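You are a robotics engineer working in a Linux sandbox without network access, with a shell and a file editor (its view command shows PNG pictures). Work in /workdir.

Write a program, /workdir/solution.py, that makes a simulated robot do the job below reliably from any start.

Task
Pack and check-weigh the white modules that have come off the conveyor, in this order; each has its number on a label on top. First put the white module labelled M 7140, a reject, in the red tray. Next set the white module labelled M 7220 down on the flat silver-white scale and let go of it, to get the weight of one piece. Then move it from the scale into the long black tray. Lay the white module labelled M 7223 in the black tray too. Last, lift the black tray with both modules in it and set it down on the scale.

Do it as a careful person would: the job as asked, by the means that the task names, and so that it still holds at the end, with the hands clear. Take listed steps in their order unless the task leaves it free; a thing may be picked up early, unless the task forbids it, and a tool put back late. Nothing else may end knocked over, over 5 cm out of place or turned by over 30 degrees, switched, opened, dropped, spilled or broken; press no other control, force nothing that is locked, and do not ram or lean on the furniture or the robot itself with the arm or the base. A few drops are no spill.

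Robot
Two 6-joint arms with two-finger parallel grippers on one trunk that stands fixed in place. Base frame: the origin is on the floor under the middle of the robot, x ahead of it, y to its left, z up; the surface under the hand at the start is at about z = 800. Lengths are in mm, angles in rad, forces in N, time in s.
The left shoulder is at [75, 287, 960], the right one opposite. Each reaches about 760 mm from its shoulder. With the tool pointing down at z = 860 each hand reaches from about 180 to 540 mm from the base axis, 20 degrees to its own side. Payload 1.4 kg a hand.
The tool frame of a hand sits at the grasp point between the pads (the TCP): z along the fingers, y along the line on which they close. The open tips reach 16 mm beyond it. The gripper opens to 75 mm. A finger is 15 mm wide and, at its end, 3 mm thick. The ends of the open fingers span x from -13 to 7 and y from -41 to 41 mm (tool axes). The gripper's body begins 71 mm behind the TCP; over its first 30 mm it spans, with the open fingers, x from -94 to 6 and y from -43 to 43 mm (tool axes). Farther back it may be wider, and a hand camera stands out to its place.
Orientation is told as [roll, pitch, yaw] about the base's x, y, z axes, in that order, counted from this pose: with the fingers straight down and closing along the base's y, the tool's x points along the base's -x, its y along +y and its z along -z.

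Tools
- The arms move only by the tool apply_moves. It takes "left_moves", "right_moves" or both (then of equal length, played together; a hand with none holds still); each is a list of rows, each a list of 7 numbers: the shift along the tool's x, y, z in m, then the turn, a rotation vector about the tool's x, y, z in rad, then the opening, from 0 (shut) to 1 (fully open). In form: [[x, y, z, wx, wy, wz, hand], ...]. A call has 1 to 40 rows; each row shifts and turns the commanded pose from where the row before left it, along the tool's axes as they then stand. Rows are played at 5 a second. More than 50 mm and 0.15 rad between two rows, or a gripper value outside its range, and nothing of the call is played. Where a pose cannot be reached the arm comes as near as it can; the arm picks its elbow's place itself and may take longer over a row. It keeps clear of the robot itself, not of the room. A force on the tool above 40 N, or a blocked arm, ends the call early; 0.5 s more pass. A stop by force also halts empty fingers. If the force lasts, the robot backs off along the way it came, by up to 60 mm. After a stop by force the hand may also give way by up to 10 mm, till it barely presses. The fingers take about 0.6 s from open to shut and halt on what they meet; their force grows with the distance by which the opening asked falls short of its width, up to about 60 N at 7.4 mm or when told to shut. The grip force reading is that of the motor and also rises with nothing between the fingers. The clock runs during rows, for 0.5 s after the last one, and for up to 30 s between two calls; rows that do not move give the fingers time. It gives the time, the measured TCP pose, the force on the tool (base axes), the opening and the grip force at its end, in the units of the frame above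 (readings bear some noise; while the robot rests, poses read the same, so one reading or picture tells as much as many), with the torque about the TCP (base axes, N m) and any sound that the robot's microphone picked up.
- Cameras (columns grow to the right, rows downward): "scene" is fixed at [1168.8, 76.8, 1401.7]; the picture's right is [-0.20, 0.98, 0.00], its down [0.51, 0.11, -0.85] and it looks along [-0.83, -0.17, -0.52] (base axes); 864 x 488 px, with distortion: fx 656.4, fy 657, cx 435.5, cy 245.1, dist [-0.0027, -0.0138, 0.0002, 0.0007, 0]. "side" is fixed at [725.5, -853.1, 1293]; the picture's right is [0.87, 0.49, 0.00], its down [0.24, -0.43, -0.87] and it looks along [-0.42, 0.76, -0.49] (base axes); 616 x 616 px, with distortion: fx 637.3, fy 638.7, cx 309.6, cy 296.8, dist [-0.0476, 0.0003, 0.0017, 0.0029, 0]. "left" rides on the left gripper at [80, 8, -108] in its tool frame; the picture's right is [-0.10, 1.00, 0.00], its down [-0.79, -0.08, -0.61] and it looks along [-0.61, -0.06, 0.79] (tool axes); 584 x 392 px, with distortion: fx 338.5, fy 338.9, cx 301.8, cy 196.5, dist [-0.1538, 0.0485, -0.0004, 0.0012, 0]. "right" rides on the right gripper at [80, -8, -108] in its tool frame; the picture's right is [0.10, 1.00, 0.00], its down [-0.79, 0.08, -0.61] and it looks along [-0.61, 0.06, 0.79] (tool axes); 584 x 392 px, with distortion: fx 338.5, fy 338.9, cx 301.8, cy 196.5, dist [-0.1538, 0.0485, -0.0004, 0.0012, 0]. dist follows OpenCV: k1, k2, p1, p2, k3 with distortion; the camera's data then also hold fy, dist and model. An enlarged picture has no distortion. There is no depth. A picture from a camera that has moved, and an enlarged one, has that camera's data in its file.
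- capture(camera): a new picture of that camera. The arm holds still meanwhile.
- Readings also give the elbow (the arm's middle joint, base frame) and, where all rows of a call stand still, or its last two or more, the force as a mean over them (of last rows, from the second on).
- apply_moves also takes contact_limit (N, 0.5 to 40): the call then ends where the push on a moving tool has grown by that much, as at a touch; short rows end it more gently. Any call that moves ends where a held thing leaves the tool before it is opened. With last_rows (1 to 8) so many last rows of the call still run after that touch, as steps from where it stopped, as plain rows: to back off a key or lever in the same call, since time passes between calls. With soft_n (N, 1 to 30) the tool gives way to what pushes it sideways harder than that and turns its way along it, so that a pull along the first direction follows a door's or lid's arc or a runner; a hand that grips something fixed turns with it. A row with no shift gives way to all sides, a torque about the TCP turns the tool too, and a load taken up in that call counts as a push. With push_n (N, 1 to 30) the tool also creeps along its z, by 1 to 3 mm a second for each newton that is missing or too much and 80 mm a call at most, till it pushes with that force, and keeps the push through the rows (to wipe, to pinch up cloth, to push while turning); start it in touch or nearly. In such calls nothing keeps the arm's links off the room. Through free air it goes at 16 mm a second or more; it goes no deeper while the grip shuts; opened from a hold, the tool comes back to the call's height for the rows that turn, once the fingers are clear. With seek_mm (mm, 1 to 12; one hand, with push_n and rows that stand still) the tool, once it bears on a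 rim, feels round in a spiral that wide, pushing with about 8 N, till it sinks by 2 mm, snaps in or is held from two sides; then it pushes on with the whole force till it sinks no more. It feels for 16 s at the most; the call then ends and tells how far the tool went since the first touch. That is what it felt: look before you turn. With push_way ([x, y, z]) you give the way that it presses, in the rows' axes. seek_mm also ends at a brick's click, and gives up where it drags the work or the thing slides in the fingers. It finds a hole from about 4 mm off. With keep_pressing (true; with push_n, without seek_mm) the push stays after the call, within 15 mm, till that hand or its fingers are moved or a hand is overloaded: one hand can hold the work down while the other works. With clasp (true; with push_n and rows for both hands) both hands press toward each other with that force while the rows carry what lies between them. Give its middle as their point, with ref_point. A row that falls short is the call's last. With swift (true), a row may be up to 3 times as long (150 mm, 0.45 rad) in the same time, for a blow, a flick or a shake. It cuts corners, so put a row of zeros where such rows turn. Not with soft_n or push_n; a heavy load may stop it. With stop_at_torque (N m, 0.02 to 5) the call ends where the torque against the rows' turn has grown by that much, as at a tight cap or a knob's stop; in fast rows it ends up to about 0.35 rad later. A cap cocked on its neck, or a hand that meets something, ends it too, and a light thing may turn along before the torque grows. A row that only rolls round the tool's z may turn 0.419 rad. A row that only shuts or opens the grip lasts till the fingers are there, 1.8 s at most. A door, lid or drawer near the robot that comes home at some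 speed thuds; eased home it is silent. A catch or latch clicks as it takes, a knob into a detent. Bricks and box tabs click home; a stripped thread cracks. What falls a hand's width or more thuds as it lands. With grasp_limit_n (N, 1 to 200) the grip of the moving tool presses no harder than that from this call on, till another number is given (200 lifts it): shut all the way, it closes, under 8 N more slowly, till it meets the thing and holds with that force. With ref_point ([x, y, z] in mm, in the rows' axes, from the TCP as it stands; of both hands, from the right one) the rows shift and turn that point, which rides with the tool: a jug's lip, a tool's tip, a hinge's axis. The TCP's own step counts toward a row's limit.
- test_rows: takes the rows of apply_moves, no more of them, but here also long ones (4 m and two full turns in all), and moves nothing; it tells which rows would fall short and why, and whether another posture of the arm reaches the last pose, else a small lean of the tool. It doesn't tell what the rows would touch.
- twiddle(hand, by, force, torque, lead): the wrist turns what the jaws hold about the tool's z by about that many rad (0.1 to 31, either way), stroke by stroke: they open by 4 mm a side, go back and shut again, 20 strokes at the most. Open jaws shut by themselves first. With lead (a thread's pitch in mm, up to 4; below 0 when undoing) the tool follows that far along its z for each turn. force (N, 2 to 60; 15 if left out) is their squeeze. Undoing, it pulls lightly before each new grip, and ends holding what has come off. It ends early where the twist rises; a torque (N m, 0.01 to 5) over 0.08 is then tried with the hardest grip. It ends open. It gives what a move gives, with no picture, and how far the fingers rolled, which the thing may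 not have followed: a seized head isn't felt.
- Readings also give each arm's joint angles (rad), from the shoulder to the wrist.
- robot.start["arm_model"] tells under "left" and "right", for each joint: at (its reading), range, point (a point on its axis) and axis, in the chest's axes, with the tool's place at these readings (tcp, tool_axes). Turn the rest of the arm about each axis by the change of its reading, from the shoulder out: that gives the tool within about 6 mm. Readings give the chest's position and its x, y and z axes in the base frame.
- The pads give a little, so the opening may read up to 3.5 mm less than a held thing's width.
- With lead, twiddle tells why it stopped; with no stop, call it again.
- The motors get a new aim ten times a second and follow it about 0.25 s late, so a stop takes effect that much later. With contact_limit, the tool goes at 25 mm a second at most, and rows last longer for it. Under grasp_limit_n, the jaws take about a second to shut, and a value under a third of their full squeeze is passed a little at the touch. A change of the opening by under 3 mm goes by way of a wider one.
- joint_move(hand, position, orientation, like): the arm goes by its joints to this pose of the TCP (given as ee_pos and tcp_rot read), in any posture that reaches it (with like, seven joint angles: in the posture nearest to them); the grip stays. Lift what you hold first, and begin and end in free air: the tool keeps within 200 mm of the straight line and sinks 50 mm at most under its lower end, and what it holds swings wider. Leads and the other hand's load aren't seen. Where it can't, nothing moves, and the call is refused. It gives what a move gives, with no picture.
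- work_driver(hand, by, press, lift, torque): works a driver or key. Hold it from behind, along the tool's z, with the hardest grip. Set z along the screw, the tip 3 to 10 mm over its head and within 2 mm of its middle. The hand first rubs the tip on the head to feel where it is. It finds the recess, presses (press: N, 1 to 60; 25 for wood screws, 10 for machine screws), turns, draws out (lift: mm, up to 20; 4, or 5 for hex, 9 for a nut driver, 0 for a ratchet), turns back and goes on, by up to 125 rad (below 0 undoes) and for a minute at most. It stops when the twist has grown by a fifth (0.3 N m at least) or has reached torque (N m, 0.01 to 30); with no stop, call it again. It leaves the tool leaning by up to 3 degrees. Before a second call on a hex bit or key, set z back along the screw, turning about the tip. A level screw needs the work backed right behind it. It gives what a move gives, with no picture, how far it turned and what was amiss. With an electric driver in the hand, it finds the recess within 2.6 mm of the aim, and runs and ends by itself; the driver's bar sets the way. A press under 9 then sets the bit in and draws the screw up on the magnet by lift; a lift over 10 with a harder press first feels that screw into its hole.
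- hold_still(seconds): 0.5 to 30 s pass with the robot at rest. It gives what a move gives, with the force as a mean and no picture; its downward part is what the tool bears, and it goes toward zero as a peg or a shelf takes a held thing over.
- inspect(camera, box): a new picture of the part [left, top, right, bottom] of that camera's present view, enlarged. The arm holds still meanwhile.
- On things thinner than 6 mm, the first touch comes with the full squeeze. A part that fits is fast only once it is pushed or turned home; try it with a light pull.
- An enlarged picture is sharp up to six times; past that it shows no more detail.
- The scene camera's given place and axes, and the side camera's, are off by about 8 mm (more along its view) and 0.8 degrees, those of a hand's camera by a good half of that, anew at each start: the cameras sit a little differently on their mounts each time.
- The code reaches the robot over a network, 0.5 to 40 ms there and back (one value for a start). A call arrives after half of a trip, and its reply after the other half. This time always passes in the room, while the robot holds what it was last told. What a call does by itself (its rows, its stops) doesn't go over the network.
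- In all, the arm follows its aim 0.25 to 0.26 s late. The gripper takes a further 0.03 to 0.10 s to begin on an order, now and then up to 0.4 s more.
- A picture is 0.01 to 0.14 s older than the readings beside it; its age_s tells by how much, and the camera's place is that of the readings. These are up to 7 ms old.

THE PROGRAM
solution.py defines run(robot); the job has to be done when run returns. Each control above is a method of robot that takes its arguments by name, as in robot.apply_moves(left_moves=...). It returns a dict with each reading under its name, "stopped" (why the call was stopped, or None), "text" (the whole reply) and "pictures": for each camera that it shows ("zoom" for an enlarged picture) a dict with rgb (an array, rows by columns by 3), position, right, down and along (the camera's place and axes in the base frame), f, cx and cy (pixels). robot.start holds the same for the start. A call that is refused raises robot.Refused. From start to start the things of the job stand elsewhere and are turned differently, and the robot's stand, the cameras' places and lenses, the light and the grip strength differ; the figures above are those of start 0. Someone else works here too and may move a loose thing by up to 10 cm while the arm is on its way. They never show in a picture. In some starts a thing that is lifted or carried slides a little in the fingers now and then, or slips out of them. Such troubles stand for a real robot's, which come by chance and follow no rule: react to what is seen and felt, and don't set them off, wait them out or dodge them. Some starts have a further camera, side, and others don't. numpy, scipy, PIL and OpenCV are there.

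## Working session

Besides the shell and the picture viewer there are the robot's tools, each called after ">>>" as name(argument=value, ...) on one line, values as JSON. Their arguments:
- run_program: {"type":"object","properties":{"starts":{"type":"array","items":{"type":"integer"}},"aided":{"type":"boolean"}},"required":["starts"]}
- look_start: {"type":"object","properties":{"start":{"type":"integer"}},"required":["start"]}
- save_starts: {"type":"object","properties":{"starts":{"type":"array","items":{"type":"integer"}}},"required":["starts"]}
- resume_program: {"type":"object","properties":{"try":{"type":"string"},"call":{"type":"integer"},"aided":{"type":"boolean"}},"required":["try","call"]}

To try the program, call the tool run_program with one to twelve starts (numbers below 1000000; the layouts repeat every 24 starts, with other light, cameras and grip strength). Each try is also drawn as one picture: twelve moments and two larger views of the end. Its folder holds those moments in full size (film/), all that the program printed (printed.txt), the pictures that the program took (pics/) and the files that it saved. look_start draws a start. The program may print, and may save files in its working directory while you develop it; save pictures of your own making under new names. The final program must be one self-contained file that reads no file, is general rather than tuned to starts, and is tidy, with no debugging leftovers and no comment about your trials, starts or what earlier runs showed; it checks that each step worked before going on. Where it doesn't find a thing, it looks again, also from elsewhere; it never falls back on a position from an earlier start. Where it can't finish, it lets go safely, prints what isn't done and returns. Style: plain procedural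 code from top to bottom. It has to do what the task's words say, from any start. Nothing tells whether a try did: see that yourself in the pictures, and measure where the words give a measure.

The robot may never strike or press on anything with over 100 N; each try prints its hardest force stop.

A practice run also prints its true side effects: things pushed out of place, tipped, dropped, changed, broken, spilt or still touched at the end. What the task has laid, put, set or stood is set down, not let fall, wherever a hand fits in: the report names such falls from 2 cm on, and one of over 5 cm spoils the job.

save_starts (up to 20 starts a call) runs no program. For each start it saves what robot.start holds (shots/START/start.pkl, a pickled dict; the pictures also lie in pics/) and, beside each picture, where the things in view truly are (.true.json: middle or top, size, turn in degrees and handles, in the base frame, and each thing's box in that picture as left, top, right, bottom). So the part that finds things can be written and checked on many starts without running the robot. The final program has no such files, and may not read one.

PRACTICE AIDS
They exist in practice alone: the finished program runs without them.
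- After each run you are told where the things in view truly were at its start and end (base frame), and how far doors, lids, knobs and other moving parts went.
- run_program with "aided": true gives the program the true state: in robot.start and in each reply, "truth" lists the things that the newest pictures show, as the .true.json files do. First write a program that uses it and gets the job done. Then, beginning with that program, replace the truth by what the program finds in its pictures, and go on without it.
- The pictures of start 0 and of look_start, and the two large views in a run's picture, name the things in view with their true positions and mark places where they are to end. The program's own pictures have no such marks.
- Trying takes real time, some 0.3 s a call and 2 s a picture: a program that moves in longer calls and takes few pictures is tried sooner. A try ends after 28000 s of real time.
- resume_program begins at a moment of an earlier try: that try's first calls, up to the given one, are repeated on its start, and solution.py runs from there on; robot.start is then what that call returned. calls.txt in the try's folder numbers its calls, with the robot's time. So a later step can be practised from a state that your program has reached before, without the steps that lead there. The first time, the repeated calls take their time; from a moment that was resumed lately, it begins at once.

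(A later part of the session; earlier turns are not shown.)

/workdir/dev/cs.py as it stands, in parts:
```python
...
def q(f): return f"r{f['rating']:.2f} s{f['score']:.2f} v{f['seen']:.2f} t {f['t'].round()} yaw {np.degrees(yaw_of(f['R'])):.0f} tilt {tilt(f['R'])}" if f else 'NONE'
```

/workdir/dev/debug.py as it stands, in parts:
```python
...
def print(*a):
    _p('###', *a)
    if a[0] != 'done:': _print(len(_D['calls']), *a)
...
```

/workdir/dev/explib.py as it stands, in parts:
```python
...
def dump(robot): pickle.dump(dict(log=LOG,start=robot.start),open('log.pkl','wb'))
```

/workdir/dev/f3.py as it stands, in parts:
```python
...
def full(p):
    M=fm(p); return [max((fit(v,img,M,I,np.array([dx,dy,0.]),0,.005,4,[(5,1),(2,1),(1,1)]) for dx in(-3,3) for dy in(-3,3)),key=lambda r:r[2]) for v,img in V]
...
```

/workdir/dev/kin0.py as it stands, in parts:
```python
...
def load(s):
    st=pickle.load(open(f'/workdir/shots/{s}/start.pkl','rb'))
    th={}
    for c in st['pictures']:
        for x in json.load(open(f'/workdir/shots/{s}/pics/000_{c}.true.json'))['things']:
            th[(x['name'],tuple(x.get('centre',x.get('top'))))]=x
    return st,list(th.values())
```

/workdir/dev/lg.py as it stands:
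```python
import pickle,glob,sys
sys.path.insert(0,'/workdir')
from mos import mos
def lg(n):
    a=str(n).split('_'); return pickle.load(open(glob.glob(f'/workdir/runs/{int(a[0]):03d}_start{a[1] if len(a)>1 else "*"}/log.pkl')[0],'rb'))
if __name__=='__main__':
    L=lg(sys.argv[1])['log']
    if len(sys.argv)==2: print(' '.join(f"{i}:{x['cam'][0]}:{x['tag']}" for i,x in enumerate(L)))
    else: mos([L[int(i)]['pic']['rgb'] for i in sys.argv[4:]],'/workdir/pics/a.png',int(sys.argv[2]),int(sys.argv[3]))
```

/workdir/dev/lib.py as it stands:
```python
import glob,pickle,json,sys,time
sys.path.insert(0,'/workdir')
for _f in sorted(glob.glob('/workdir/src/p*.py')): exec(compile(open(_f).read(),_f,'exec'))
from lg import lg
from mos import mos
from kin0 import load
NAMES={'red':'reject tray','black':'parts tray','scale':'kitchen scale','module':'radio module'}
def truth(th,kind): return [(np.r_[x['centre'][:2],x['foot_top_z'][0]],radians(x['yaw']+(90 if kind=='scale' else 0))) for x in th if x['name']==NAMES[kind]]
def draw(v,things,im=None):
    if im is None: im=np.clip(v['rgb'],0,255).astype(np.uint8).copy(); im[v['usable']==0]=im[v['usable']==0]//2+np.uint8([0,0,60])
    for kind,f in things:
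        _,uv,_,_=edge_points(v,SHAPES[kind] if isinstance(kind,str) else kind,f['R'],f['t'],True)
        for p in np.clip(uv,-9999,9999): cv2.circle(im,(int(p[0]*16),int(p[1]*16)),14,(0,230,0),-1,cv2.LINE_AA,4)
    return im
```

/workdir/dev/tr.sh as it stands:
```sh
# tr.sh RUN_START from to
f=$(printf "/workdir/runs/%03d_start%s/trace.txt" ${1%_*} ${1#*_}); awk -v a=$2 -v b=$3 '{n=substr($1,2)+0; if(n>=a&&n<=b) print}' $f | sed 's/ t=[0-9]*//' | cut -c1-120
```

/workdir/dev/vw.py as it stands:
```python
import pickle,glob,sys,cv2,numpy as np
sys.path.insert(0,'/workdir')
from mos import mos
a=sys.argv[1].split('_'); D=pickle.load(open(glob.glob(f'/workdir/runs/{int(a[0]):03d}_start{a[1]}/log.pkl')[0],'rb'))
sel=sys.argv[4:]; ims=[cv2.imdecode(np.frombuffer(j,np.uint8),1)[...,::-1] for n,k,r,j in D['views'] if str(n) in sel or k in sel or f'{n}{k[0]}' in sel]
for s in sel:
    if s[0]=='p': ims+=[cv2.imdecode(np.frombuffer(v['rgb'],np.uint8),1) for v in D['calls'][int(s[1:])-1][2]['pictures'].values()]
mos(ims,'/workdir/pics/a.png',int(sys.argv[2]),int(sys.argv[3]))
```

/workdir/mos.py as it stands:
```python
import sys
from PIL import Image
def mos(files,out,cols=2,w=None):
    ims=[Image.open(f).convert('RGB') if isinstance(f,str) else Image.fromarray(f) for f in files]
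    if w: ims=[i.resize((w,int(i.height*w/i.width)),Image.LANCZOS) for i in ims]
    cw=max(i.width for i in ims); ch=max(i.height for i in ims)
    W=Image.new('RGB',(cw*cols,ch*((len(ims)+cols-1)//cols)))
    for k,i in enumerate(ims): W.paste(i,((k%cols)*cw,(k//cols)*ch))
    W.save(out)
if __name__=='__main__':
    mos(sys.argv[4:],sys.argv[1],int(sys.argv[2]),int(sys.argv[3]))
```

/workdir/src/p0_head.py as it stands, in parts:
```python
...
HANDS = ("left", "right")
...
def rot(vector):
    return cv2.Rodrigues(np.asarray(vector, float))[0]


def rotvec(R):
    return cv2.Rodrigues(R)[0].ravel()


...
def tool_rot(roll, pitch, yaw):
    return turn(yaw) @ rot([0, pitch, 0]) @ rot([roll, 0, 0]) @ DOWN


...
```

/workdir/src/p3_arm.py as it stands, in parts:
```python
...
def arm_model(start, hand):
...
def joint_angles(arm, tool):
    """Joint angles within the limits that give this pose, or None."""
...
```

```bash
cd /workdir/dev && sh tr.sh 16_26 90 265
```

```text
[90] place black r0.67 s0.72 v0.85 tilt [-2.9, -3.0] shift [-16, -24, 32]
[90]    -> black [593, -56, 821] 91 
[90] PICK 7220 left lean 25 [16, 0, 22]
[93] module 7220 r0.67 s0.67 v1.00 tilt [5.0, -1.9]
[93]    -> 7220 [505, 304, 834] -180 
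[96] module 7220 r0.68 s0.68 v1.00 tilt [0.2, 0.2]
[96]    -> 7220 [505, 301, 833] -180 
[99] module 7220 r0.70 s0.70 v1.00 tilt [-0.1, -0.1]
[99]    -> 7220 [505, 301, 833] -180 
[101] hold 7220 61.2 tool in thing [14.7, -0.7, 23.6]
[105] seat [17.3, 0.1, 22.7] lean 25.1 w 61.2 z 887.1
[109] seat [16.4, -0.1, 22.4] lean 25.2 w 61.2 z 894.3
[109] place black r0.45 s0.62 v0.45 tilt [0.1, -0.0] shift [4, 2, -1]
[109]    -> black [597, -54, 819] 90 
[114] seat [16.7, -0.2, 22.6] lean 25.3 w 61.2 z 889.4
[114] place black NONE shift None
[120] seat [16.8, 0.0, 22.7] lean 25.0 w 61.2 z 891.0
[120] place black r0.46 s0.61 v0.44 tilt [0.1, -0.0] shift [2, 2, -1]
[120]    -> black [599, -52, 819] 90 
[126] seat [16.2, 0.3, 23.4] lean 25.5 w 61.2 z 872.6
[126] place black NONE shift None
[132] seat [16.6, -0.6, 22.3] lean 25.0 w 61.2 z 891.4
[132] place black r0.47 s0.65 v0.42 tilt [0.1, -0.1] shift [-1, -1, 0]
[132]    -> black [597, -53, 818] 90 
[138] seat [16.6, 0.3, 22.0] lean 25.2 w 61.2 z 877.8
[138] place black NONE shift None
[141] seat [18.8, -1.7, 19.0] lean 24.3 w 61.2 z 893.7
[141] place black r0.51 s0.64 v0.56 tilt [-0.1, -0.1] shift [1, 0, 2]
[141]    -> black [598, -53, 820] 90 
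[147] seat [17.6, -0.7, 20.7] lean 25.0 w 61.2 z 866.1
[147] place black NONE shift None
[147] ### setback: could not set the module down in the black tray
[149] ### while setting down: stopped in row 4 (left hand): the force on the tool passed its limit at 40 N (the readings
[149]    -> 7220 [571, 41, 818] 180 
[154] place black r0.60 s0.69 v0.72 tilt [0.0, -0.7] shift [-3, -1, 2]
[154]    -> black [595, -54, 821] 91 
[154] PICK 7220 left lean 25 [16, 0, 22]
[158] module 7220 r0.87 s0.87 v1.00 tilt [-0.2, 13.1]
[158]    -> 7220 [565, 46, 834] -180 
[161] module 7220 NONE
[168] spot scene []
[175] spot side []
[182] spot left []
[191] spot right []
[197] spot left []
[206] spot right []
[213] spot left []
[220] spot right []
[220] ### setback: cannot find module M 7220
[225] place black r0.58 s0.70 v0.71 tilt [-0.4, 0.8] shift [-4, -1, 0]
[225]    -> black [592, -54, 823] 91 
[225] PICK 7220 left lean 35 [0, 0, 22]
[228] module 7220 r0.73 s0.75 v0.92 tilt [0.9, 12.0]
[228]    -> 7220 [569, 50, 836] -180 
[231] module 7220 r0.75 s0.75 v1.00 tilt [1.2, 11.5]
[231]    -> 7220 [572, 49, 833] -179 
[234] hold 7220 61.4 tool in thing [-5.1, 0.6, 27.1]
[238] seat [4.3, 3.2, 34.5] lean 50.7 w 61.4 z 901.2
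[241] seat [12.6, 1.8, 42.9] lean 59.5 w 61.4 z 909.0
[241] place black r0.40 s0.59 v0.43 tilt [-0.3, -0.3] shift [5, 1, 5]
[241]    -> black [597, -53, 828] 90 
[245] seat [19.3, 0.4, 46.9] lean 76.9 w 61.4 z 930.0
[245] place black NONE shift None
[248] seat [19.3, -0.2, 47.5] lean 76.9 w 61.4 z 951.5
[248] place black r0.38 s0.62 v0.21 tilt [0.0, -0.3] shift [6, 2, -3]
[248]    -> black [603, -51, 825] 90 
[253] seat [19.9, 0.0, 47.4] lean 77.0 w 61.4 z 952.3
[253] place black NONE shift None
[257] seat [18.1, -0.3, 46.8] lean 67.8 w 61.4 z 954.2
[257] place black r0.37 s0.62 v0.21 tilt [-0.0, -0.3] shift [2, -1, 1]
[257]    -> black [606, -52, 826] 88 
[259] ### setback: stopped in row 2 (left hand): the arm was blocked; the commanded pose is now the measured one
[260] ### while setting down: stopped in row 3 (left hand): the force on the tool passed its limit at 40 N (the readings
[260]    -> 7220 [593, 31, 818] 179 
[265] place black r0.58 s0.64 v0.81 tilt [0.7, -1.0] shift [-8, -4, -3]
[265]    -> black [596, -57, 822] 90 
[265] PICK 7220 left lean 30 [0, 0, 22]
```

```bash
cd /workdir/dev && python3 vw.py 16_26 3 1700 90 109b 114b 120b 126b 138b 141b 147b 158; cat > cl.py <<'E'
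import pickle,glob,sys,numpy as np
a=sys.argv[1].split('_'); D=pickle.load(open(glob.glob(f'/workdir/runs/{int(a[0]):03d}_start{a[1]}/log.pkl')[0],'rb'))
for i in range(int(sys.argv[2]),int(sys.argv[3])+1):
    n,k,r=D['calls'][i-1]
    for h in('left','right'):
        if h+'_moves' in k:
            print(i,h[0],len(k[h+'_moves']),'p',np.round(r[h+'_ee_pos']).astype(int),'rot',np.round(r[h+'_tcp_rot'],2),'q',np.delete(r[h+'_joint angles'],2).round(2),'F',np.round(r[h+'_contact_force']).astype(int),'M',np.round(r[h+'_moment'],1),'w',round(r[h+'_grip_width']),'STOP' if r['stopped'] else '')
E
python3 cl.py 16_26 101 152
```

```text
101 l 4 p [490 301 856] rot [ 0.02 -0.6  -0.  ] q [0.01 0.36 1.98 0.2  1.6  0.  ] F [-3 -1  1] M [-0.  0.  0.] w 61 
102 l 5 p [486 301 875] rot [ 0.02 -0.57 -0.  ] q [0.01 0.33 1.92 0.32 1.6  0.  ] F [ 1  1 -3] M [-0.  -0.1  0. ] w 61 
103 l 2 p [489 302 887] rot [ 0.02 -0.59 -0.  ] q [0.   0.31 1.91 0.33 1.6  0.  ] F [ 0  0 -3] M [ 0. -0. -0.] w 61 
106 l 29 p [525  19 904] rot [-0.08 -0.6   0.05] q [0.59 0.75 1.16 0.7  1.85 0.54] F [-6  5 -2] M [-0. -0. -0.] w 61 
107 l 2 p [523  17 894] rot [-0.08 -0.58  0.05] q [0.59 0.77 1.16 0.69 1.84 0.55] F [-1  1  0] M [-0. -0.  0.] w 61 
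110 l 6 p [583  15 901] rot [-0.11 -0.6   0.06] q [0.53 1.03 0.66 0.87 1.79 0.49] F [-13   8   0] M [-0.   0.1 -0. ] w 61 
111 l 2 p [572  23 874] rot [-0.06 -0.53  0.02] q [0.52 1.07 0.67 0.92 1.78 0.48] F [-3  1  0] M [0.  0.1 0. ] w 61 
112 l 2 p [581  23 890] rot [-0.07 -0.57  0.04] q [0.52 1.07 0.62 0.92 1.8  0.47] F [-2  1 -1] M [-0.  -0.  -0.1] w 61 
115 l 6 p [524  26 871] rot [-0.05 -0.53  0.03] q [0.57 0.82 1.15 0.7  1.82 0.52] F [12 -7  0] M [ 0.   0.2 -0. ] w 61 
116 l 2 p [526  19 899] rot [-0.09 -0.6   0.05] q [0.58 0.75 1.18 0.67 1.83 0.53] F [ 8 -5  0] M [ 0.   0.1 -0. ] w 61 
117 l 1 p [528  18 903] rot [-0.1  -0.6   0.06] q [0.58 0.75 1.16 0.67 1.83 0.53] F [ 3 -2  0] M [ 0.  -0.1 -0. ] w 61 
118 l 2 p [523  21 891] rot [-0.08 -0.57  0.04] q [0.58 0.77 1.17 0.68 1.82 0.53] F [ 4 -3  0] M [ 0.  0. -0.] w 61 
121 l 6 p [584  20 897] rot [-0.1  -0.59  0.06] q [0.52 1.05 0.65 0.89 1.79 0.48] F [-14   7  -3] M [-0.1 -0.1  0.1] w 61 
122 l 2 p [584  19 895] rot [-0.1  -0.58  0.05] q [0.52 1.06 0.62 0.9  1.79 0.48] F [-14   8  -2] M [-0.1  0.   0. ] w 61 
123 l 1 p [580  22 882] rot [-0.07 -0.55  0.04] q [0.52 1.09 0.6  0.94 1.78 0.48] F [-5  4  0] M [-0.1  0.1  0. ] w 61 
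124 l 1 p [576  28 874] rot [-0.03 -0.53  0.02] q [0.52 1.11 0.59 0.96 1.8  0.47] F [11 -7  0] M [0.  0.1 0. ] w 61 
127 l 6 p [524  28 881] rot [-0.05 -0.56  0.02] q [0.57 0.78 1.18 0.68 1.83 0.51] F [10 -7  1] M [ 0.   0.1 -0. ] w 61 
128 l 2 p [529  21 898] rot [-0.1  -0.6   0.05] q [0.57 0.75 1.18 0.65 1.82 0.52] F [11 -8  0] M [0.1 0.1 0. ] w 61 
129 l 1 p [528  20 898] rot [-0.1  -0.6   0.05] q [0.57 0.75 1.18 0.65 1.82 0.52] F [ 6 -4  1] M [0.1 0.  0. ] w 61 
130 l 1 p [521  26 891] rot [-0.07 -0.57  0.04] q [0.57 0.75 1.19 0.68 1.82 0.53] F [-9  7 -2] M [-0.  -0.1  0. ] w 61 
133 l 6 p [583  17 897] rot [-0.09 -0.6   0.05] q [0.53 1.04 0.65 0.88 1.8  0.48] F [-16   9   1] M [-0.2  0.   0. ] w 61 
134 l 2 p [588  16 901] rot [-0.12 -0.6   0.06] q [0.52 1.06 0.61 0.9  1.78 0.48] F [-7  4 -1] M [-0.1  0.1  0. ] w 61 
135 l 2 p [568  27 862] rot [-0.04 -0.49  0.01] q [0.52 1.1  0.65 0.94 1.78 0.48] F [-2  1 -2] M [-0.1  0.   0. ] w 61 
136 l 3 p [578  26 878] rot [-0.04 -0.55  0.02] q [0.52 1.08 0.64 0.92 1.8  0.46] F [-1  1 -2] M [-0.  0. -0.] w 61 
139 l 6 p [527  26 890] rot [-0.06 -0.57  0.03] q [0.57 0.77 1.16 0.69 1.82 0.51] F [11 -7  0] M [ 0.   0.1 -0.1] w 61 
142 l 6 p [583  19 903] rot [-0.1  -0.6   0.05] q [0.52 1.03 0.66 0.88 1.8  0.48] F [-13   8  -3] M [-0.  -0.1  0.1] w 61 
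143 l 2 p [591  15 913] rot [-0.13 -0.62  0.06] q [0.52 1.06 0.58 0.91 1.78 0.48] F [-10   6   0] M [-0.1  0.2  0. ] w 61 
144 l 3 p [567  28 866] rot [-0.04 -0.48  0.01] q [0.52 1.1  0.62 0.97 1.77 0.47] F [-12   6  -2] M [-0.1 -0.   0. ] w 61 
145 l 3 p [574  31 864] rot [-0.02 -0.51  0.  ] q [0.52 1.11 0.63 0.94 1.8  0.46] F [13 -7 -1] M [-0.   0.1  0. ] w 61 
148 l 3 p [575  30 866] rot [-0.02 -0.52  0.  ] q [0.52 1.1  0.63 0.94 1.8  0.46] F [ 8 -5  0] M [-0.   0.1  0. ] w 61 
149 l 34 p [556  40 864] rot [ 0.02 -0.44 -0.02] q [0.52 1.11 0.6  1.05 1.79 0.46] F [-1  1 -6] M [0.  0.1 0. ] w 62 STOP
150 l 4 p [565  36 884] rot [-0.01 -0.49  0.  ] q [0.51 1.07 0.62 1.01 1.79 0.46] F [ 9 -5  2] M [ 0.  0. -0.] w 75 
151 l 11 p [532  34 965] rot [-0.03 -0.53  0.  ] q [0.55 0.87 0.69 1.11 1.81 0.48] F [11 -7  3] M [ 0.  0. -0.] w 75 
152 l 4 p [481  22 928] rot [-0.08 -0.65  0.04] q [0.64 0.54 1.43 0.6  1.89 0.56] F [ 8 -6  1] M [ 0.   0.1 -0.1] w 75 
```

View /workdir/pics/a.png

```text
read_image /workdir/pics/a.png failed: ret.returncode=1, ret.stderr=b'convert: the picture is 5100x3600 pixels; each side may be at most 4096\n'
```

```bash
cd /workdir/dev && python3 vw.py 16_26 3 560 90 109b 114b 120b 126b 138b 141b 147b 158
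```

```text
(no output)
```

View /workdir/pics/a.png

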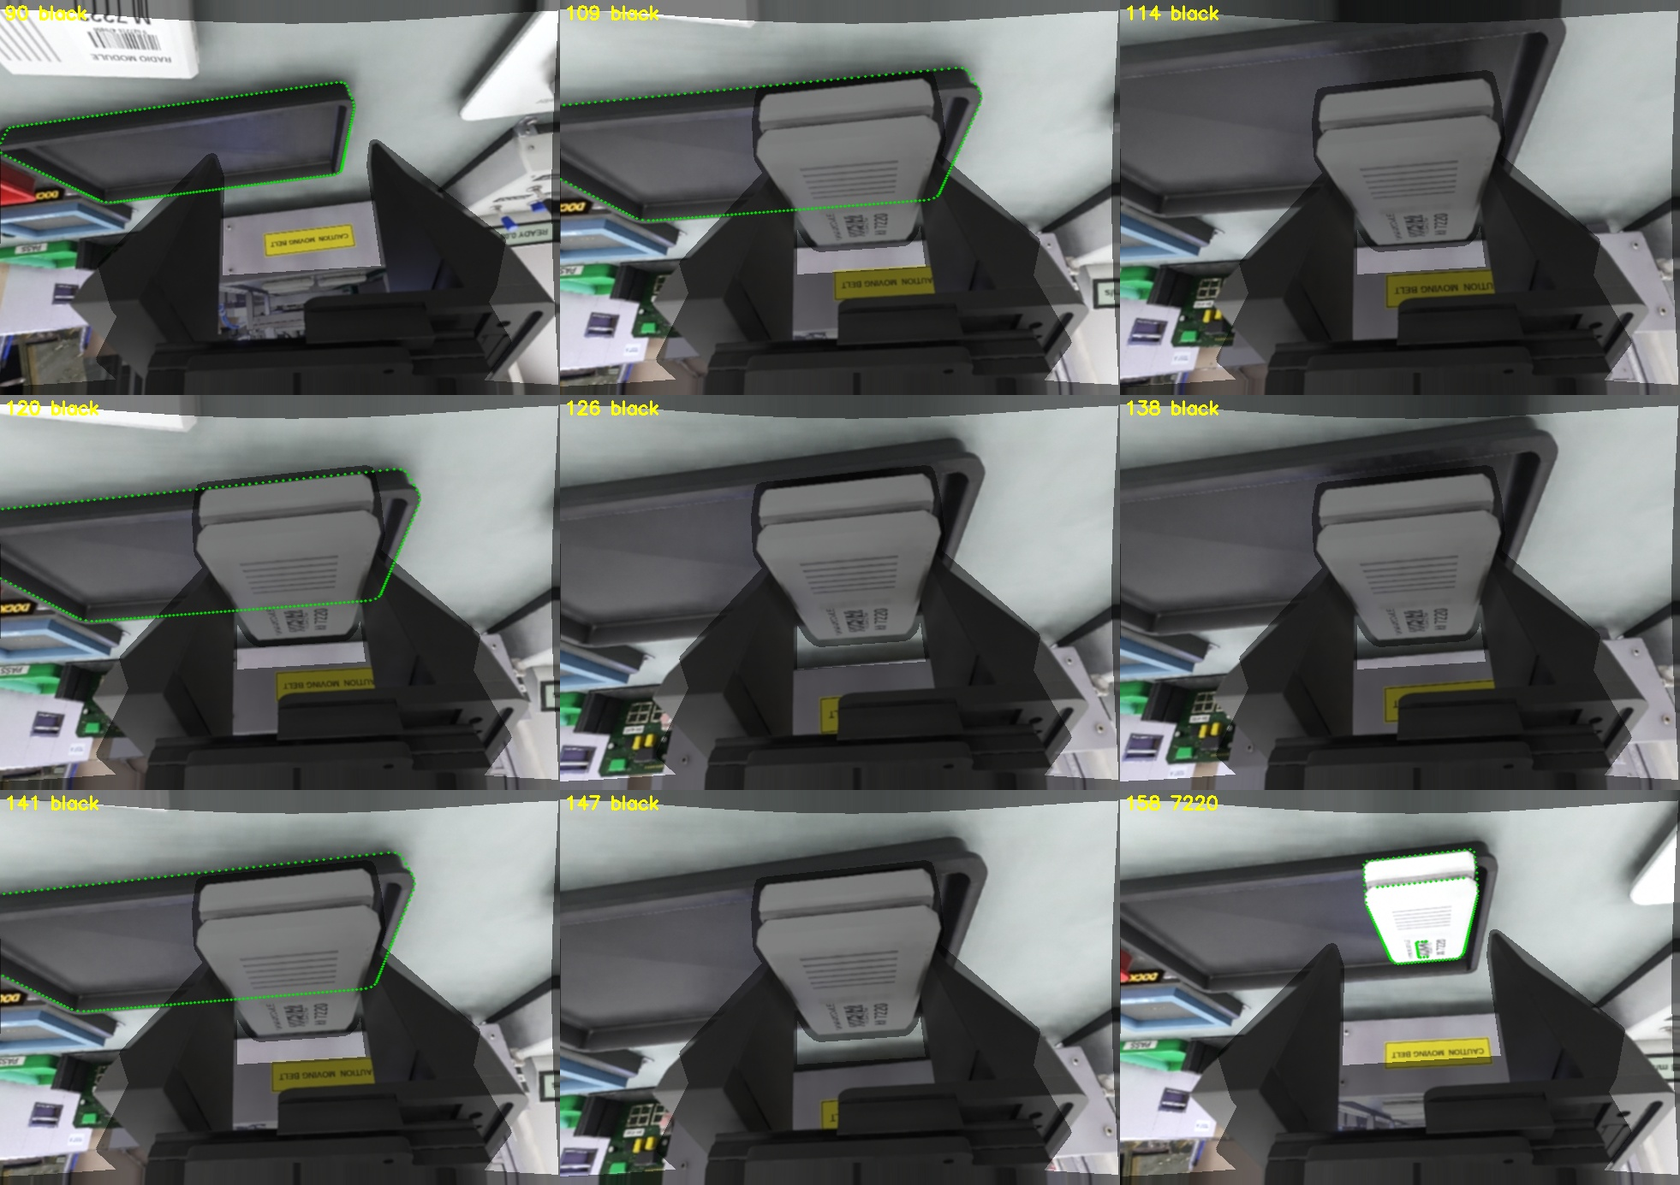

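```bash
cd /workdir/dev && cat cs.py; cat > cm.py <<'E'
from lib import *
def log(s):
    a=s.split('_'); return pickle.load(open(glob.glob(f'/workdir/runs/{int(a[0]):03d}_start{a[1]}/log.pkl')[0],'rb'))
def commands(D):
    st=D['start']; cmd={h:(np.array(st[h+'_ee_pos']),tool_rot(*st[h+'_tcp_rot'])) for h in HANDS}; out=[]
    for i,(n,k,r) in enumerate(D['calls']):
        for h in HANDS:
            if h+'_moves' in k:
                p,R=cmd[h]
                for row in k[h+'_moves']: p=p+R@np.array(row[:3])*1000; R=R@rot(row[3:6])
                cmd[h]=p,R
                if r['stopped']: cmd[h]=(np.array(r[h+'_ee_pos']),tool_rot(*r[h+'_tcp_rot']))
                out.append((i+1,h,cmd[h],r,k))
    return out
if __name__=='__main__':
    D=log(sys.argv[1]); arms={h:arm_model(D['start'],h) for h in HANDS}
    for a in arms.values(): a['limits'][2,0]=0.25; a['limits'][3]=[-1.54,1.54]
    for i,h,c,r,k in commands(D):
        if int(sys.argv[2])<=i<=int(sys.argv[3]):
            m=(np.array(r[h+'_ee_pos']),tool_rot(*r[h+'_tcp_rot'])); q=joint_angles(arms[h],c); qm=joint_angles(arms[h],m)
            print(i,h[0],'cmd',c[0].round(),'meas-cmd',(m[0]-c[0]).round(),rotvec(m[1]@c[1].T).round(2),'qc',q is not None and q.round(2)[1:4],'dq',q is not None and qm is not None and (qm-q).round(3))
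E
python3 cm.py 16_26 101 149
```

```text
from lib import *
def loadrun(r):
    a=r.split('_'); return pickle.load(open(glob.glob(f'/workdir/runs/{int(a[0]):03d}_start{a[1]}/log.pkl')[0],'rb'))
def dec(v): return dict(v,rgb=cv2.imdecode(v['rgb'],1).astype(np.float32),usable=cv2.imdecode(v['usable'],0).astype(np.float32))
def tilt(R): return np.degrees(rotvec(R@turn(-yaw_of(R))))[:2].round(1)
def case(r,n,kind=None):
    D=loadrun(r) if isinstance(r,str) else r
    for c in D['cases']:
        if c[0]==n and (kind is None or c[1]==kind): return dec(c[2]),c[3]
def q(f): return f"r{f['rating']:.2f} s{f['score']:.2f} v{f['seen']:.2f} t {f['t'].round()} yaw {np.degrees(yaw_of(f['R'])):.0f} tilt {tilt(f['R'])}" if f else 'NONE'
101 l cmd [492. 301. 855.] meas-cmd [-2. -0.  2.] [-0.  0.  0.] qc [0.37 1.97 0.2 ] dq [-0.    -0.008  0.004  0.005 -0.001  0.004]
102 l cmd [492. 301. 887.] meas-cmd [ -6.   0. -12.] [-0.    0.03  0.  ] qc [0.31 1.91 0.32] dq [-0.001  0.018  0.013 -0.001 -0.002  0.003]
103 l cmd [496. 301. 900.] meas-cmd [ -7.   1. -13.] [-0.    0.04  0.  ] qc [0.29 1.9  0.32] dq [-0.003  0.021  0.011  0.008 -0.004  0.002]
106 l cmd [526.  17. 904.] meas-cmd [-1.  2. -1.] [ 0.    0.01 -0.  ] qc [0.75 1.16 0.68] dq [-0.003  0.001 -0.002  0.01  -0.006 -0.002]
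107 l cmd [521.  16. 892.] meas-cmd [2. 1. 3.] [ 0.   -0.01 -0.  ] qc [0.76 1.18 0.67] dq [-0.002  0.001 -0.011  0.005  0.002 -0.006]
110 l cmd [579.  20. 887.] meas-cmd [ 4. -5. 14.] [-0.02 -0.03  0.  ] qc [1.05 0.68 0.88] dq [ 0.005 -0.019 -0.006 -0.015  0.002  0.009]
111 l cmd [576.  27. 876.] meas-cmd [-4. -3. -2.] [-0.01  0.01 -0.  ] qc [1.07 0.66 0.91] dq [ 0.005 -0.003  0.01   0.001 -0.008  0.009]
112 l cmd [584.  24. 892.] meas-cmd [-3. -1. -2.] [-0.    0.01 -0.  ] qc [1.06 0.64 0.9 ] dq [ 0.002  0.004 -0.004  0.011 -0.008  0.004]
115 l cmd [528.  22. 892.] meas-cmd [ -4.   4. -20.] [ 0.02  0.05 -0.  ] qc [0.76 1.18 0.66] dq [-0.005  0.047 -0.021  0.03  -0.011 -0.001]
116 l cmd [527.  18. 910.] meas-cmd [ -1.   2. -11.] [0.02 0.02 0.  ] qc [0.72 1.19 0.65] dq [-0.001  0.023 -0.005  0.011 -0.001  0.001]
117 l cmd [526.  19. 901.] meas-cmd [ 2. -1.  2.] [ 0.   -0.01  0.01] qc [0.74 1.18 0.66] dq [ 0.001  0.002 -0.009  0.     0.007  0.003]
118 l cmd [523.  21. 888.] meas-cmd [ 0. -1.  3.] [-0.   -0.    0.01] qc [0.77 1.17 0.68] dq [ 0.001 -0.007  0.002  0.001  0.002  0.006]
121 l cmd [581.  23. 887.] meas-cmd [ 3. -3. 10.] [-0.02 -0.02  0.01] qc [1.06 0.65 0.9 ] dq [ 0.001 -0.021  0.011 -0.02  -0.002  0.011]
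122 l cmd [579.  26. 880.] meas-cmd [ 5. -7. 16.] [-0.04 -0.04  0.  ] qc [1.08 0.63 0.93] dq [ 0.003 -0.032  0.017 -0.039 -0.008  0.013]
123 l cmd [576.  30. 874.] meas-cmd [ 4. -8.  8.] [-0.04 -0.02  0.  ] qc [1.09 0.62 0.94] dq [ 0.003 -0.008 -0.008 -0.019 -0.016  0.016]
124 l cmd [578.  31. 881.] meas-cmd [-2. -2. -8.] [-0.    0.02  0.  ] qc [1.07 0.64 0.93] dq [ 0.002  0.03  -0.035  0.023 -0.006  0.01 ]
127 l cmd [527.  24. 898.] meas-cmd [ -3.   3. -16.] [ 0.02  0.04 -0.  ] qc [0.74 1.2  0.65] dq [-0.004  0.039 -0.019  0.03  -0.005 -0.003]
128 l cmd [528.  19. 907.] meas-cmd [ 1.  2. -9.] [ 0.01  0.02 -0.  ] qc [0.72 1.21 0.63] dq [-0.005  0.023 -0.013  0.012 -0.006 -0.003]
129 l cmd [525.  20. 899.] meas-cmd [ 3. -0. -2.] [-0.01 -0.   -0.  ] qc [0.74 1.2  0.65] dq [-0.005  0.009 -0.007 -0.008 -0.006 -0.004]
130 l cmd [522.  23. 892.] meas-cmd [-1.  3. -1.] [-0.    0.01  0.  ] qc [0.75 1.2  0.67] dq [-0.006 -0.003  0.005  0.003 -0.006 -0.001]
133 l cmd [582.  20. 890.] meas-cmd [ 1. -3.  8.] [-0.01 -0.02  0.01] qc [1.06 0.64 0.9 ] dq [ 0.005 -0.025  0.027 -0.026  0.008  0.008]
134 l cmd [579.  25. 881.] meas-cmd [ 8. -9. 20.] [-0.04 -0.05  0.01] qc [1.08 0.62 0.92] dq [ 0.004 -0.025 -0.005 -0.036 -0.005  0.015]
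135 l cmd [572.  32. 870.] meas-cmd [-4. -4. -8.] [-0.01  0.02  0.  ] qc [1.08 0.66 0.93] dq [ 0.003  0.015 -0.005  0.006 -0.018  0.016]
136 l cmd [584.  26. 897.] meas-cmd [ -6.  -0. -19.] [ 0.01  0.04 -0.  ] qc [1.04 0.66 0.89] dq [ 0.003  0.037 -0.011  0.021 -0.007  0.006]
139 l cmd [531.  21. 905.] meas-cmd [ -5.   5. -15.] [ 0.03  0.04 -0.  ] qc [0.74 1.18 0.65] dq [-0.004  0.025 -0.002  0.026 -0.006 -0.006]
142 l cmd [582.  21. 900.] meas-cmd [ 0. -2.  3.] [-0.01 -0.02  0.01] qc [1.04 0.64 0.9 ] dq [ 0.004 -0.023  0.038 -0.031  0.007  0.007]
143 l cmd [579.  26. 884.] meas-cmd [ 12. -11.  29.] [-0.06 -0.08  0.01] qc [1.09 0.6  0.95] dq [ 0.004 -0.042  0.001 -0.054 -0.003  0.015]
144 l cmd [566.  36. 859.] meas-cmd [ 1. -8.  6.] [-0.03 -0.01  0.  ] qc [1.1  0.66 0.96] dq [ 0.004  0.005 -0.031  0.009 -0.019  0.018]
145 l cmd [579.  31. 880.] meas-cmd [ -5.  -0. -16.] [0.01 0.04 0.  ] qc [1.06 0.66 0.91] dq [ 0.002  0.041 -0.027  0.028 -0.005  0.008]
148 l cmd [579.  31. 880.] meas-cmd [ -4.  -1. -14.] [0.01 0.03 0.  ] qc [1.06 0.66 0.91] dq [ 0.002  0.037 -0.025  0.023 -0.008  0.007]
149 l cmd [556.  40. 864.] meas-cmd [0. 0. 0.] [0. 0. 0.] qc [1.11 0.61 1.05] dq [0. 0. 0. 0. 0. 0.]
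```

```bash
cd /workdir/dev && cat > d13.py <<'E'
from cm import *
A=[]
for s in sys.argv[1:]:
    D=log(s); arms={h:arm_model(D['start'],h) for h in HANDS}
    for a in arms.values(): a['limits'][2,0]=0.25; a['limits'][3]=[-1.54,1.54]
    last={}
    for i,h,c,r,k in commands(D):
        m=(np.array(r[h+'_ee_pos']),tool_rot(*r[h+'_tcp_rot'])); q=joint_angles(arms[h],c); qm=joint_angles(arms[h],m)
        if q is None or qm is None: last.pop(h,None); continue
        if h in last and m[0][2]>868: A.append((s,i,h,len(k[h+'_moves']),q-last[h][0],qm-q,last[h][1],m[0]-c[0],q,r[h+'_grip_width']))
        last[h]=(q,qm-q)
pickle.dump(A,open('/tmp/A.pkl','wb'))
for s in sys.argv[1:]:
  for h in HANDS:
    o=f'{s} {h[0]}'
    for lo,hi in((1,2),(3,5),(6,9),(10,40)):
        B=[a for a in A if a[0]==s and a[2]==h and lo<=a[3]<=hi]
        if B: o+=f" | n{len(B):2d} z {np.mean([a[7][2] for a in B]):3.0f}±{np.std([a[7][2] for a in B]):2.0f} sd "+' '.join(f'{1000*x:2.0f}' for x in np.std([a[5] for a in B],0)[1:4])
    print(o)
E
python3 d13.py 16_26 16_34 16_46 16_29 16_32 16_37 16_45 16_28
```

```text
16_26 l | n35 z  11±17 sd 29 51 83 | n22 z  15±20 sd 54 108 119 | n19 z   7±18 sd 43 94 133 | n24 z   9±15 sd 31 29 44
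16_26 r | n 2 z   2± 0 sd  6  9  3 | n 4 z  -2± 4 sd 15  8  7 | n 3 z   2± 1 sd  6 15  7 | n14 z   1± 4 sd 12 15  8
16_34 l | n53 z  -5± 8 sd 17 19 12 | n20 z  -3± 5 sd 13  8 11 | n30 z  -3± 5 sd 18 19 10 | n60 z   1± 5 sd 11 17 11
16_34 r | n 1 z   2± 0 sd  0  0  0 | n 3 z   2± 1 sd  4  6  7 | n 2 z   2± 0 sd  6  7  0 | n 3 z  -3± 4 sd  5  9  6
16_46 l | n10 z  -0± 5 sd  8 11 10 | n 7 z  -1± 7 sd 15  8  7 | n 7 z  -4± 9 sd 17  8 15 | n23 z  -2± 5 sd 12  9 11
16_46 r | n 4 z   1± 5 sd 11  7  3 | n 1 z   0± 0 sd  0  0  0 | n 5 z  -2± 4 sd  8  9  4
16_29 l | n 9 z  -2± 7 sd 17 25 16 | n13 z  -3± 9 sd 18 11 12 | n 4 z  -1± 7 sd 19 20 14 | n24 z  -2± 7 sd 15 11 12
16_29 r | n 7 z   5± 2 sd  7 17 10 | n 5 z  -3± 5 sd 14 10  5 | n 4 z  -1± 4 sd 11 12 10 | n13 z   0± 5 sd 10 14  8
16_32 l | n 6 z  -6± 7 sd 17  6 19 | n 5 z  -0± 3 sd  9  6  5 | n 5 z   3± 6 sd  5  9  6 | n19 z  -5± 6 sd 16 12 14
16_32 r | n 4 z  -4± 6 sd 19 11  7 | n 1 z   1± 0 sd  0  0  0 | n 5 z  -1± 4 sd 14  9  5
16_37 l | n 9 z  -4± 9 sd 16  8 15 | n 6 z  -6±15 sd 22 11 17 | n 3 z   0± 2 sd  2  4  4 | n18 z  -3± 8 sd 16  8 14
16_37 r | n 3 z  -2± 5 sd 13 14  5 | n 2 z  -5± 5 sd  6  8  3 | n 1 z  -2± 0 sd  0  0  0 | n14 z  -1± 4 sd 43 48 16
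16_45 l | n18 z   3± 5 sd 10 14 18 | n10 z  -2±13 sd 19 22 16 | n 5 z  -0± 3 sd  7 15 12 | n24 z   0± 8 sd 44 98 30
16_45 r | n 2 z  -2± 2 sd  2  3  2 | n 1 z   0± 0 sd  0  0  0 | n 5 z  -1± 4 sd  9  6  8
16_28 l | n11 z   1± 5 sd  7 11 13 | n 9 z  -7±10 sd 22 12 17 | n 3 z   1± 4 sd  6 22 11 | n19 z  -4± 7 sd 15 14 14
16_28 r | n 3 z  -0± 3 sd  4  4  3 | n 1 z  -3± 0 sd  0  0  0 | n 5 z  -2± 4 sd 14 15  8
```

```bash
cd /workdir/dev && cat > d14.py <<'E'
from cm import *
import matplotlib; matplotlib.use('Agg'); import matplotlib.pyplot as P
S=sys.argv[1:]; f,ax=P.subplots(len(S),3,figsize=(16,2.6*len(S)))
for row,s in zip(ax,S):
    D=log(s); arms={h:arm_model(D['start'],h) for h in HANDS}
    for a in arms.values(): a['limits'][2,0]=0.25; a['limits'][3]=[-1.54,1.54]
    last=None;A=[]
    for i,h,c,r,k in commands(D):
        if h!='left': continue
        if r['stopped']: break
        m=(np.array(r[h+'_ee_pos']),tool_rot(*r[h+'_tcp_rot'])); q=joint_angles(arms[h],c); qm=joint_angles(arms[h],m)
        if q is None or qm is None: last=None; continue
        if last and m[0][2]>862: A.append((last[1]-(q-last[0]),qm-q,len(k[h+'_moves'])))
        last=(q,qm-q)
    for a,j in zip(row,(1,2,3)):
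        a.scatter([np.clip(x[0][j],-.2,.2) for x in A],[x[1][j] for x in A],c=[min(x[2],12) for x in A],cmap='jet',s=14,vmin=0,vmax=12); a.plot([-.05,.05],[-.05,.05],'k:'); a.grid(); a.set_title(f'{s} joint {j}',fontsize=8); a.set_ylim(-.07,.07)
P.tight_layout(); P.savefig('/workdir/pics/a.png',dpi=85)
E
python3 d14.py 16_26 16_34 16_37 16_28
```

```text
Traceback (most recent call last):
  File "/workdir/dev/d14.py", line 2, in <module>
    import matplotlib; matplotlib.use('Agg'); import matplotlib.pyplot as P
    ^^^^^^^^^^^^^^^^^
ModuleNotFoundError: No module named 'matplotlib'
```

View /workdir/pics/a.png

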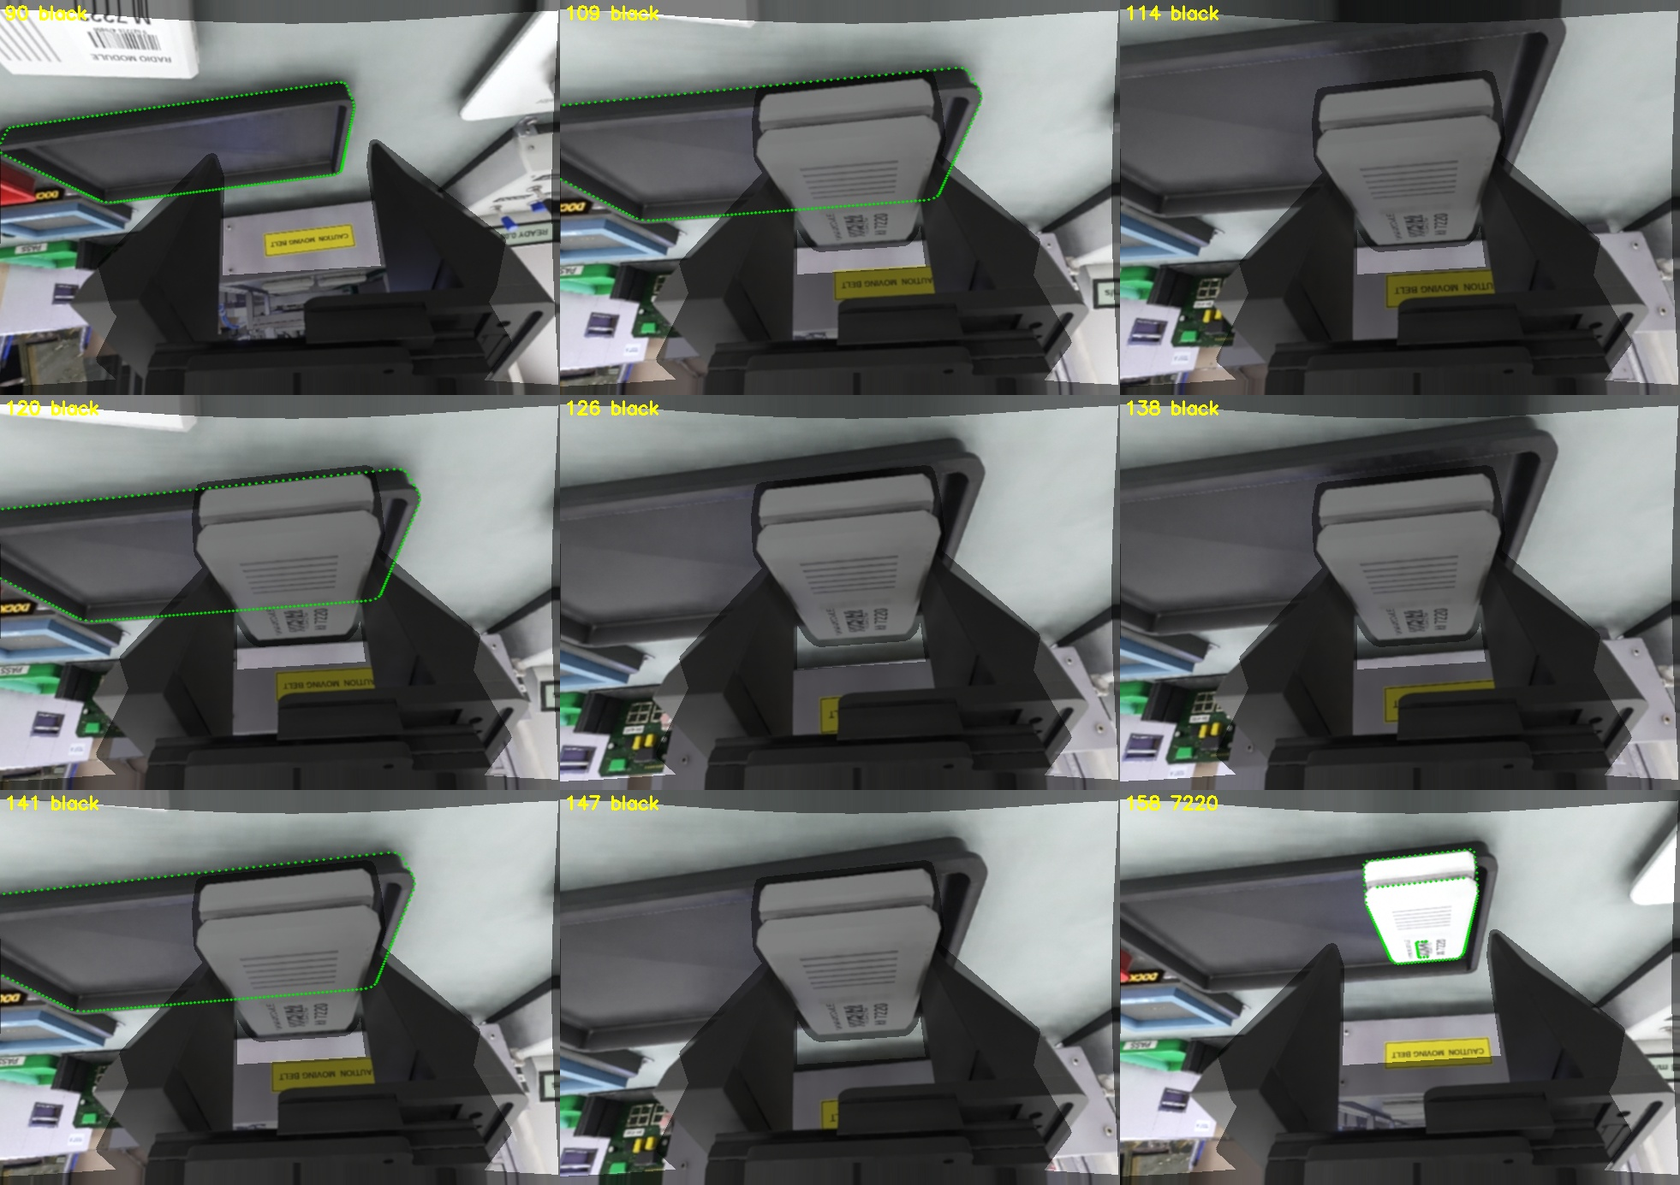

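```bash
cd /workdir/dev && python3 - <<'E'
from cm import *
D=log('16_26')
for i in list(range(106,148)):
    n,k,r=D['calls'][i-1]
    if 'left_ee_pos' in r: print(i,n[:5],r['t'],np.round(r['left_ee_pos']),np.delete(r['left_joint angles'],2)[1:4],np.round(r['left_contact_force']),r['pictures'] and r['pictures']['left'].get('age_s') if n=='capture' else '')
    else: print(i,n,list(r))
E
```

```text
106 apply 165.1 [525.  19. 904.] [0.752 1.155 0.695] [-6.  5. -2.] 
107 apply 166.0 [523.  17. 894.] [0.766 1.161 0.686] [-1.  1. -0.] 
108 hold_ 167.7 [523.  17. 894.] [0.766 1.161 0.686] [-0.  0.  0.] 
109 capture ['stopped', 'taken', 'pictures']
110 apply 170.4 [583.  15. 901.] [1.033 0.661 0.874] [-13.   8.  -0.] 
111 apply 171.3 [572.  23. 874.] [1.072 0.667 0.915] [-3.  1. -0.] 
112 apply 172.4 [581.  23. 890.] [1.07  0.621 0.916] [-2.  1. -1.] 
113 hold_ 174.1 [582.  23. 889.] [1.072 0.621 0.916] [-7.  4. -2.] 
114 capture ['stopped', 'taken', 'pictures']
115 apply 176.3 [524.  26. 871.] [0.815 1.152 0.696] [12. -7. -0.] 
116 apply 177.2 [526.  19. 899.] [0.75  1.175 0.667] [ 8. -5. -0.] 
117 apply 177.9 [528.  18. 903.] [0.75  1.162 0.668] [ 3. -2.  0.] 
118 apply 179.0 [523.  21. 891.] [0.768 1.168 0.684] [ 4. -3.  0.] 
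119 hold_ 180.7 [523.  21. 891.] [0.768 1.168 0.684] [-0. -1. -0.] 
120 capture ['stopped', 'taken', 'pictures']
121 apply 183.2 [584.  20. 897.] [1.047 0.648 0.888] [-14.   7.  -3.] 
122 apply 184.2 [584.  19. 895.] [1.061 0.623 0.902] [-14.   8.  -2.] 
123 apply 184.9 [580.  22. 882.] [1.093 0.599 0.937] [-5.  4.  0.] 
124 apply 185.8 [576.  28. 874.] [1.11  0.592 0.962] [11. -7. -0.] 
125 hold_ 187.5 [576.  29. 873.] [1.11  0.593 0.962] [ 6. -4.  0.] 
126 capture ['stopped', 'taken', 'pictures']
127 apply 189.7 [524.  28. 881.] [0.782 1.175 0.684] [10. -7.  1.] 
128 apply 190.7 [529.  21. 898.] [0.749 1.185 0.649] [11. -8.  0.] 
129 apply 191.4 [528.  20. 898.] [0.75  1.183 0.651] [ 6. -4.  1.] 
130 apply 192.2 [521.  26. 891.] [0.752 1.194 0.677] [-9.  7. -2.] 
131 hold_ 193.9 [521.  25. 891.] [0.752 1.192 0.679] [-4.  4. -2.] 
132 capture ['stopped', 'taken', 'pictures']
133 apply 196.4 [583.  17. 897.] [1.044 0.653 0.881] [-16.   9.   1.] 
134 apply 197.3 [588.  16. 901.] [1.063 0.607 0.897] [-7.  4. -1.] 
135 apply 198.2 [568.  27. 862.] [1.098 0.649 0.944] [-2.  1. -2.] 
136 apply 199.3 [578.  26. 878.] [1.082 0.635 0.922] [-1.  1. -2.] 
137 hold_ 201.0 [578.  26. 878.] [1.08  0.639 0.92 ] [ 2. -1. -2.] 
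138 capture ['stopped', 'taken', 'pictures']
139 apply 203.3 [527.  26. 890.] [0.771 1.162 0.688] [11. -7. -0.] 
140 hold_ 205.0 [529.  24. 894.] [0.764 1.169 0.668] [ 8. -5. -0.] 
141 capture ['stopped', 'taken', 'pictures']
142 apply 207.7 [583.  19. 903.] [1.026 0.665 0.881] [-13.   8.  -3.] 
143 apply 208.7 [591.  15. 913.] [1.058 0.578 0.906] [-10.   6.  -0.] 
144 apply 209.9 [567.  28. 866.] [1.105 0.621 0.972] [-12.   6.  -2.] 
145 apply 211.0 [574.  31. 864.] [1.107 0.63  0.941] [13. -7. -1.] 
146 hold_ 212.7 [575.  30. 866.] [1.105 0.628 0.937] [ 9. -6. -1.] 
147 capture ['stopped', 'taken', 'pictures']
```

```bash
cd /workdir/dev && cat > d14.py <<'E'
from cm import *
S=sys.argv[1:]; W,H=440,240; im=np.full((H*len(S),W*3,3),255,np.uint8)
for row,s in enumerate(S):
    D=log(s); arms={h:arm_model(D['start'],h) for h in HANDS}
    for a in arms.values(): a['limits'][2,0]=0.25; a['limits'][3]=[-1.54,1.54]
    last=None;A=[]
    for i,h,c,r,k in commands(D):
        if h!='left': continue
        if r['stopped']: break
        m=(np.array(r[h+'_ee_pos']),tool_rot(*r[h+'_tcp_rot'])); q=joint_angles(arms[h],c); qm=joint_angles(arms[h],m)
        if q is None or qm is None: last=None; continue
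        if last and m[0][2]>862: A.append((last[1]-(q-last[0]),qm-q,len(k[h+'_moves'])))
        last=(q,qm-q)
    for col,j in enumerate((1,2,3)):
        P=lambda x,y:(int(col*W+W/2+np.clip(x,-.14,.14)*1500),int(row*H+H/2-np.clip(y,-.07,.07)*1500))
        for g in(-.05,0,.05): cv2.line(im,P(-1,g),P(1,g),(200,)*3); cv2.line(im,P(g,-1),P(g,1),(200,)*3)
        cv2.line(im,P(-.07,-.07),P(.07,.07),(150,)*3); cv2.putText(im,f'{s} j{j}',P(-1,.06),0,.5,(0,0,0))
        for x,y,n in A: cv2.circle(im,P(x[j],y[j]),3,(255,0,0) if n<3 else (0,160,0) if n<7 else (0,0,255),-1)
cv2.imwrite('/workdir/pics/a.png',im)
E
python3 d14.py 16_26 16_34 16_37 16_28
```

```text
(no output)
```

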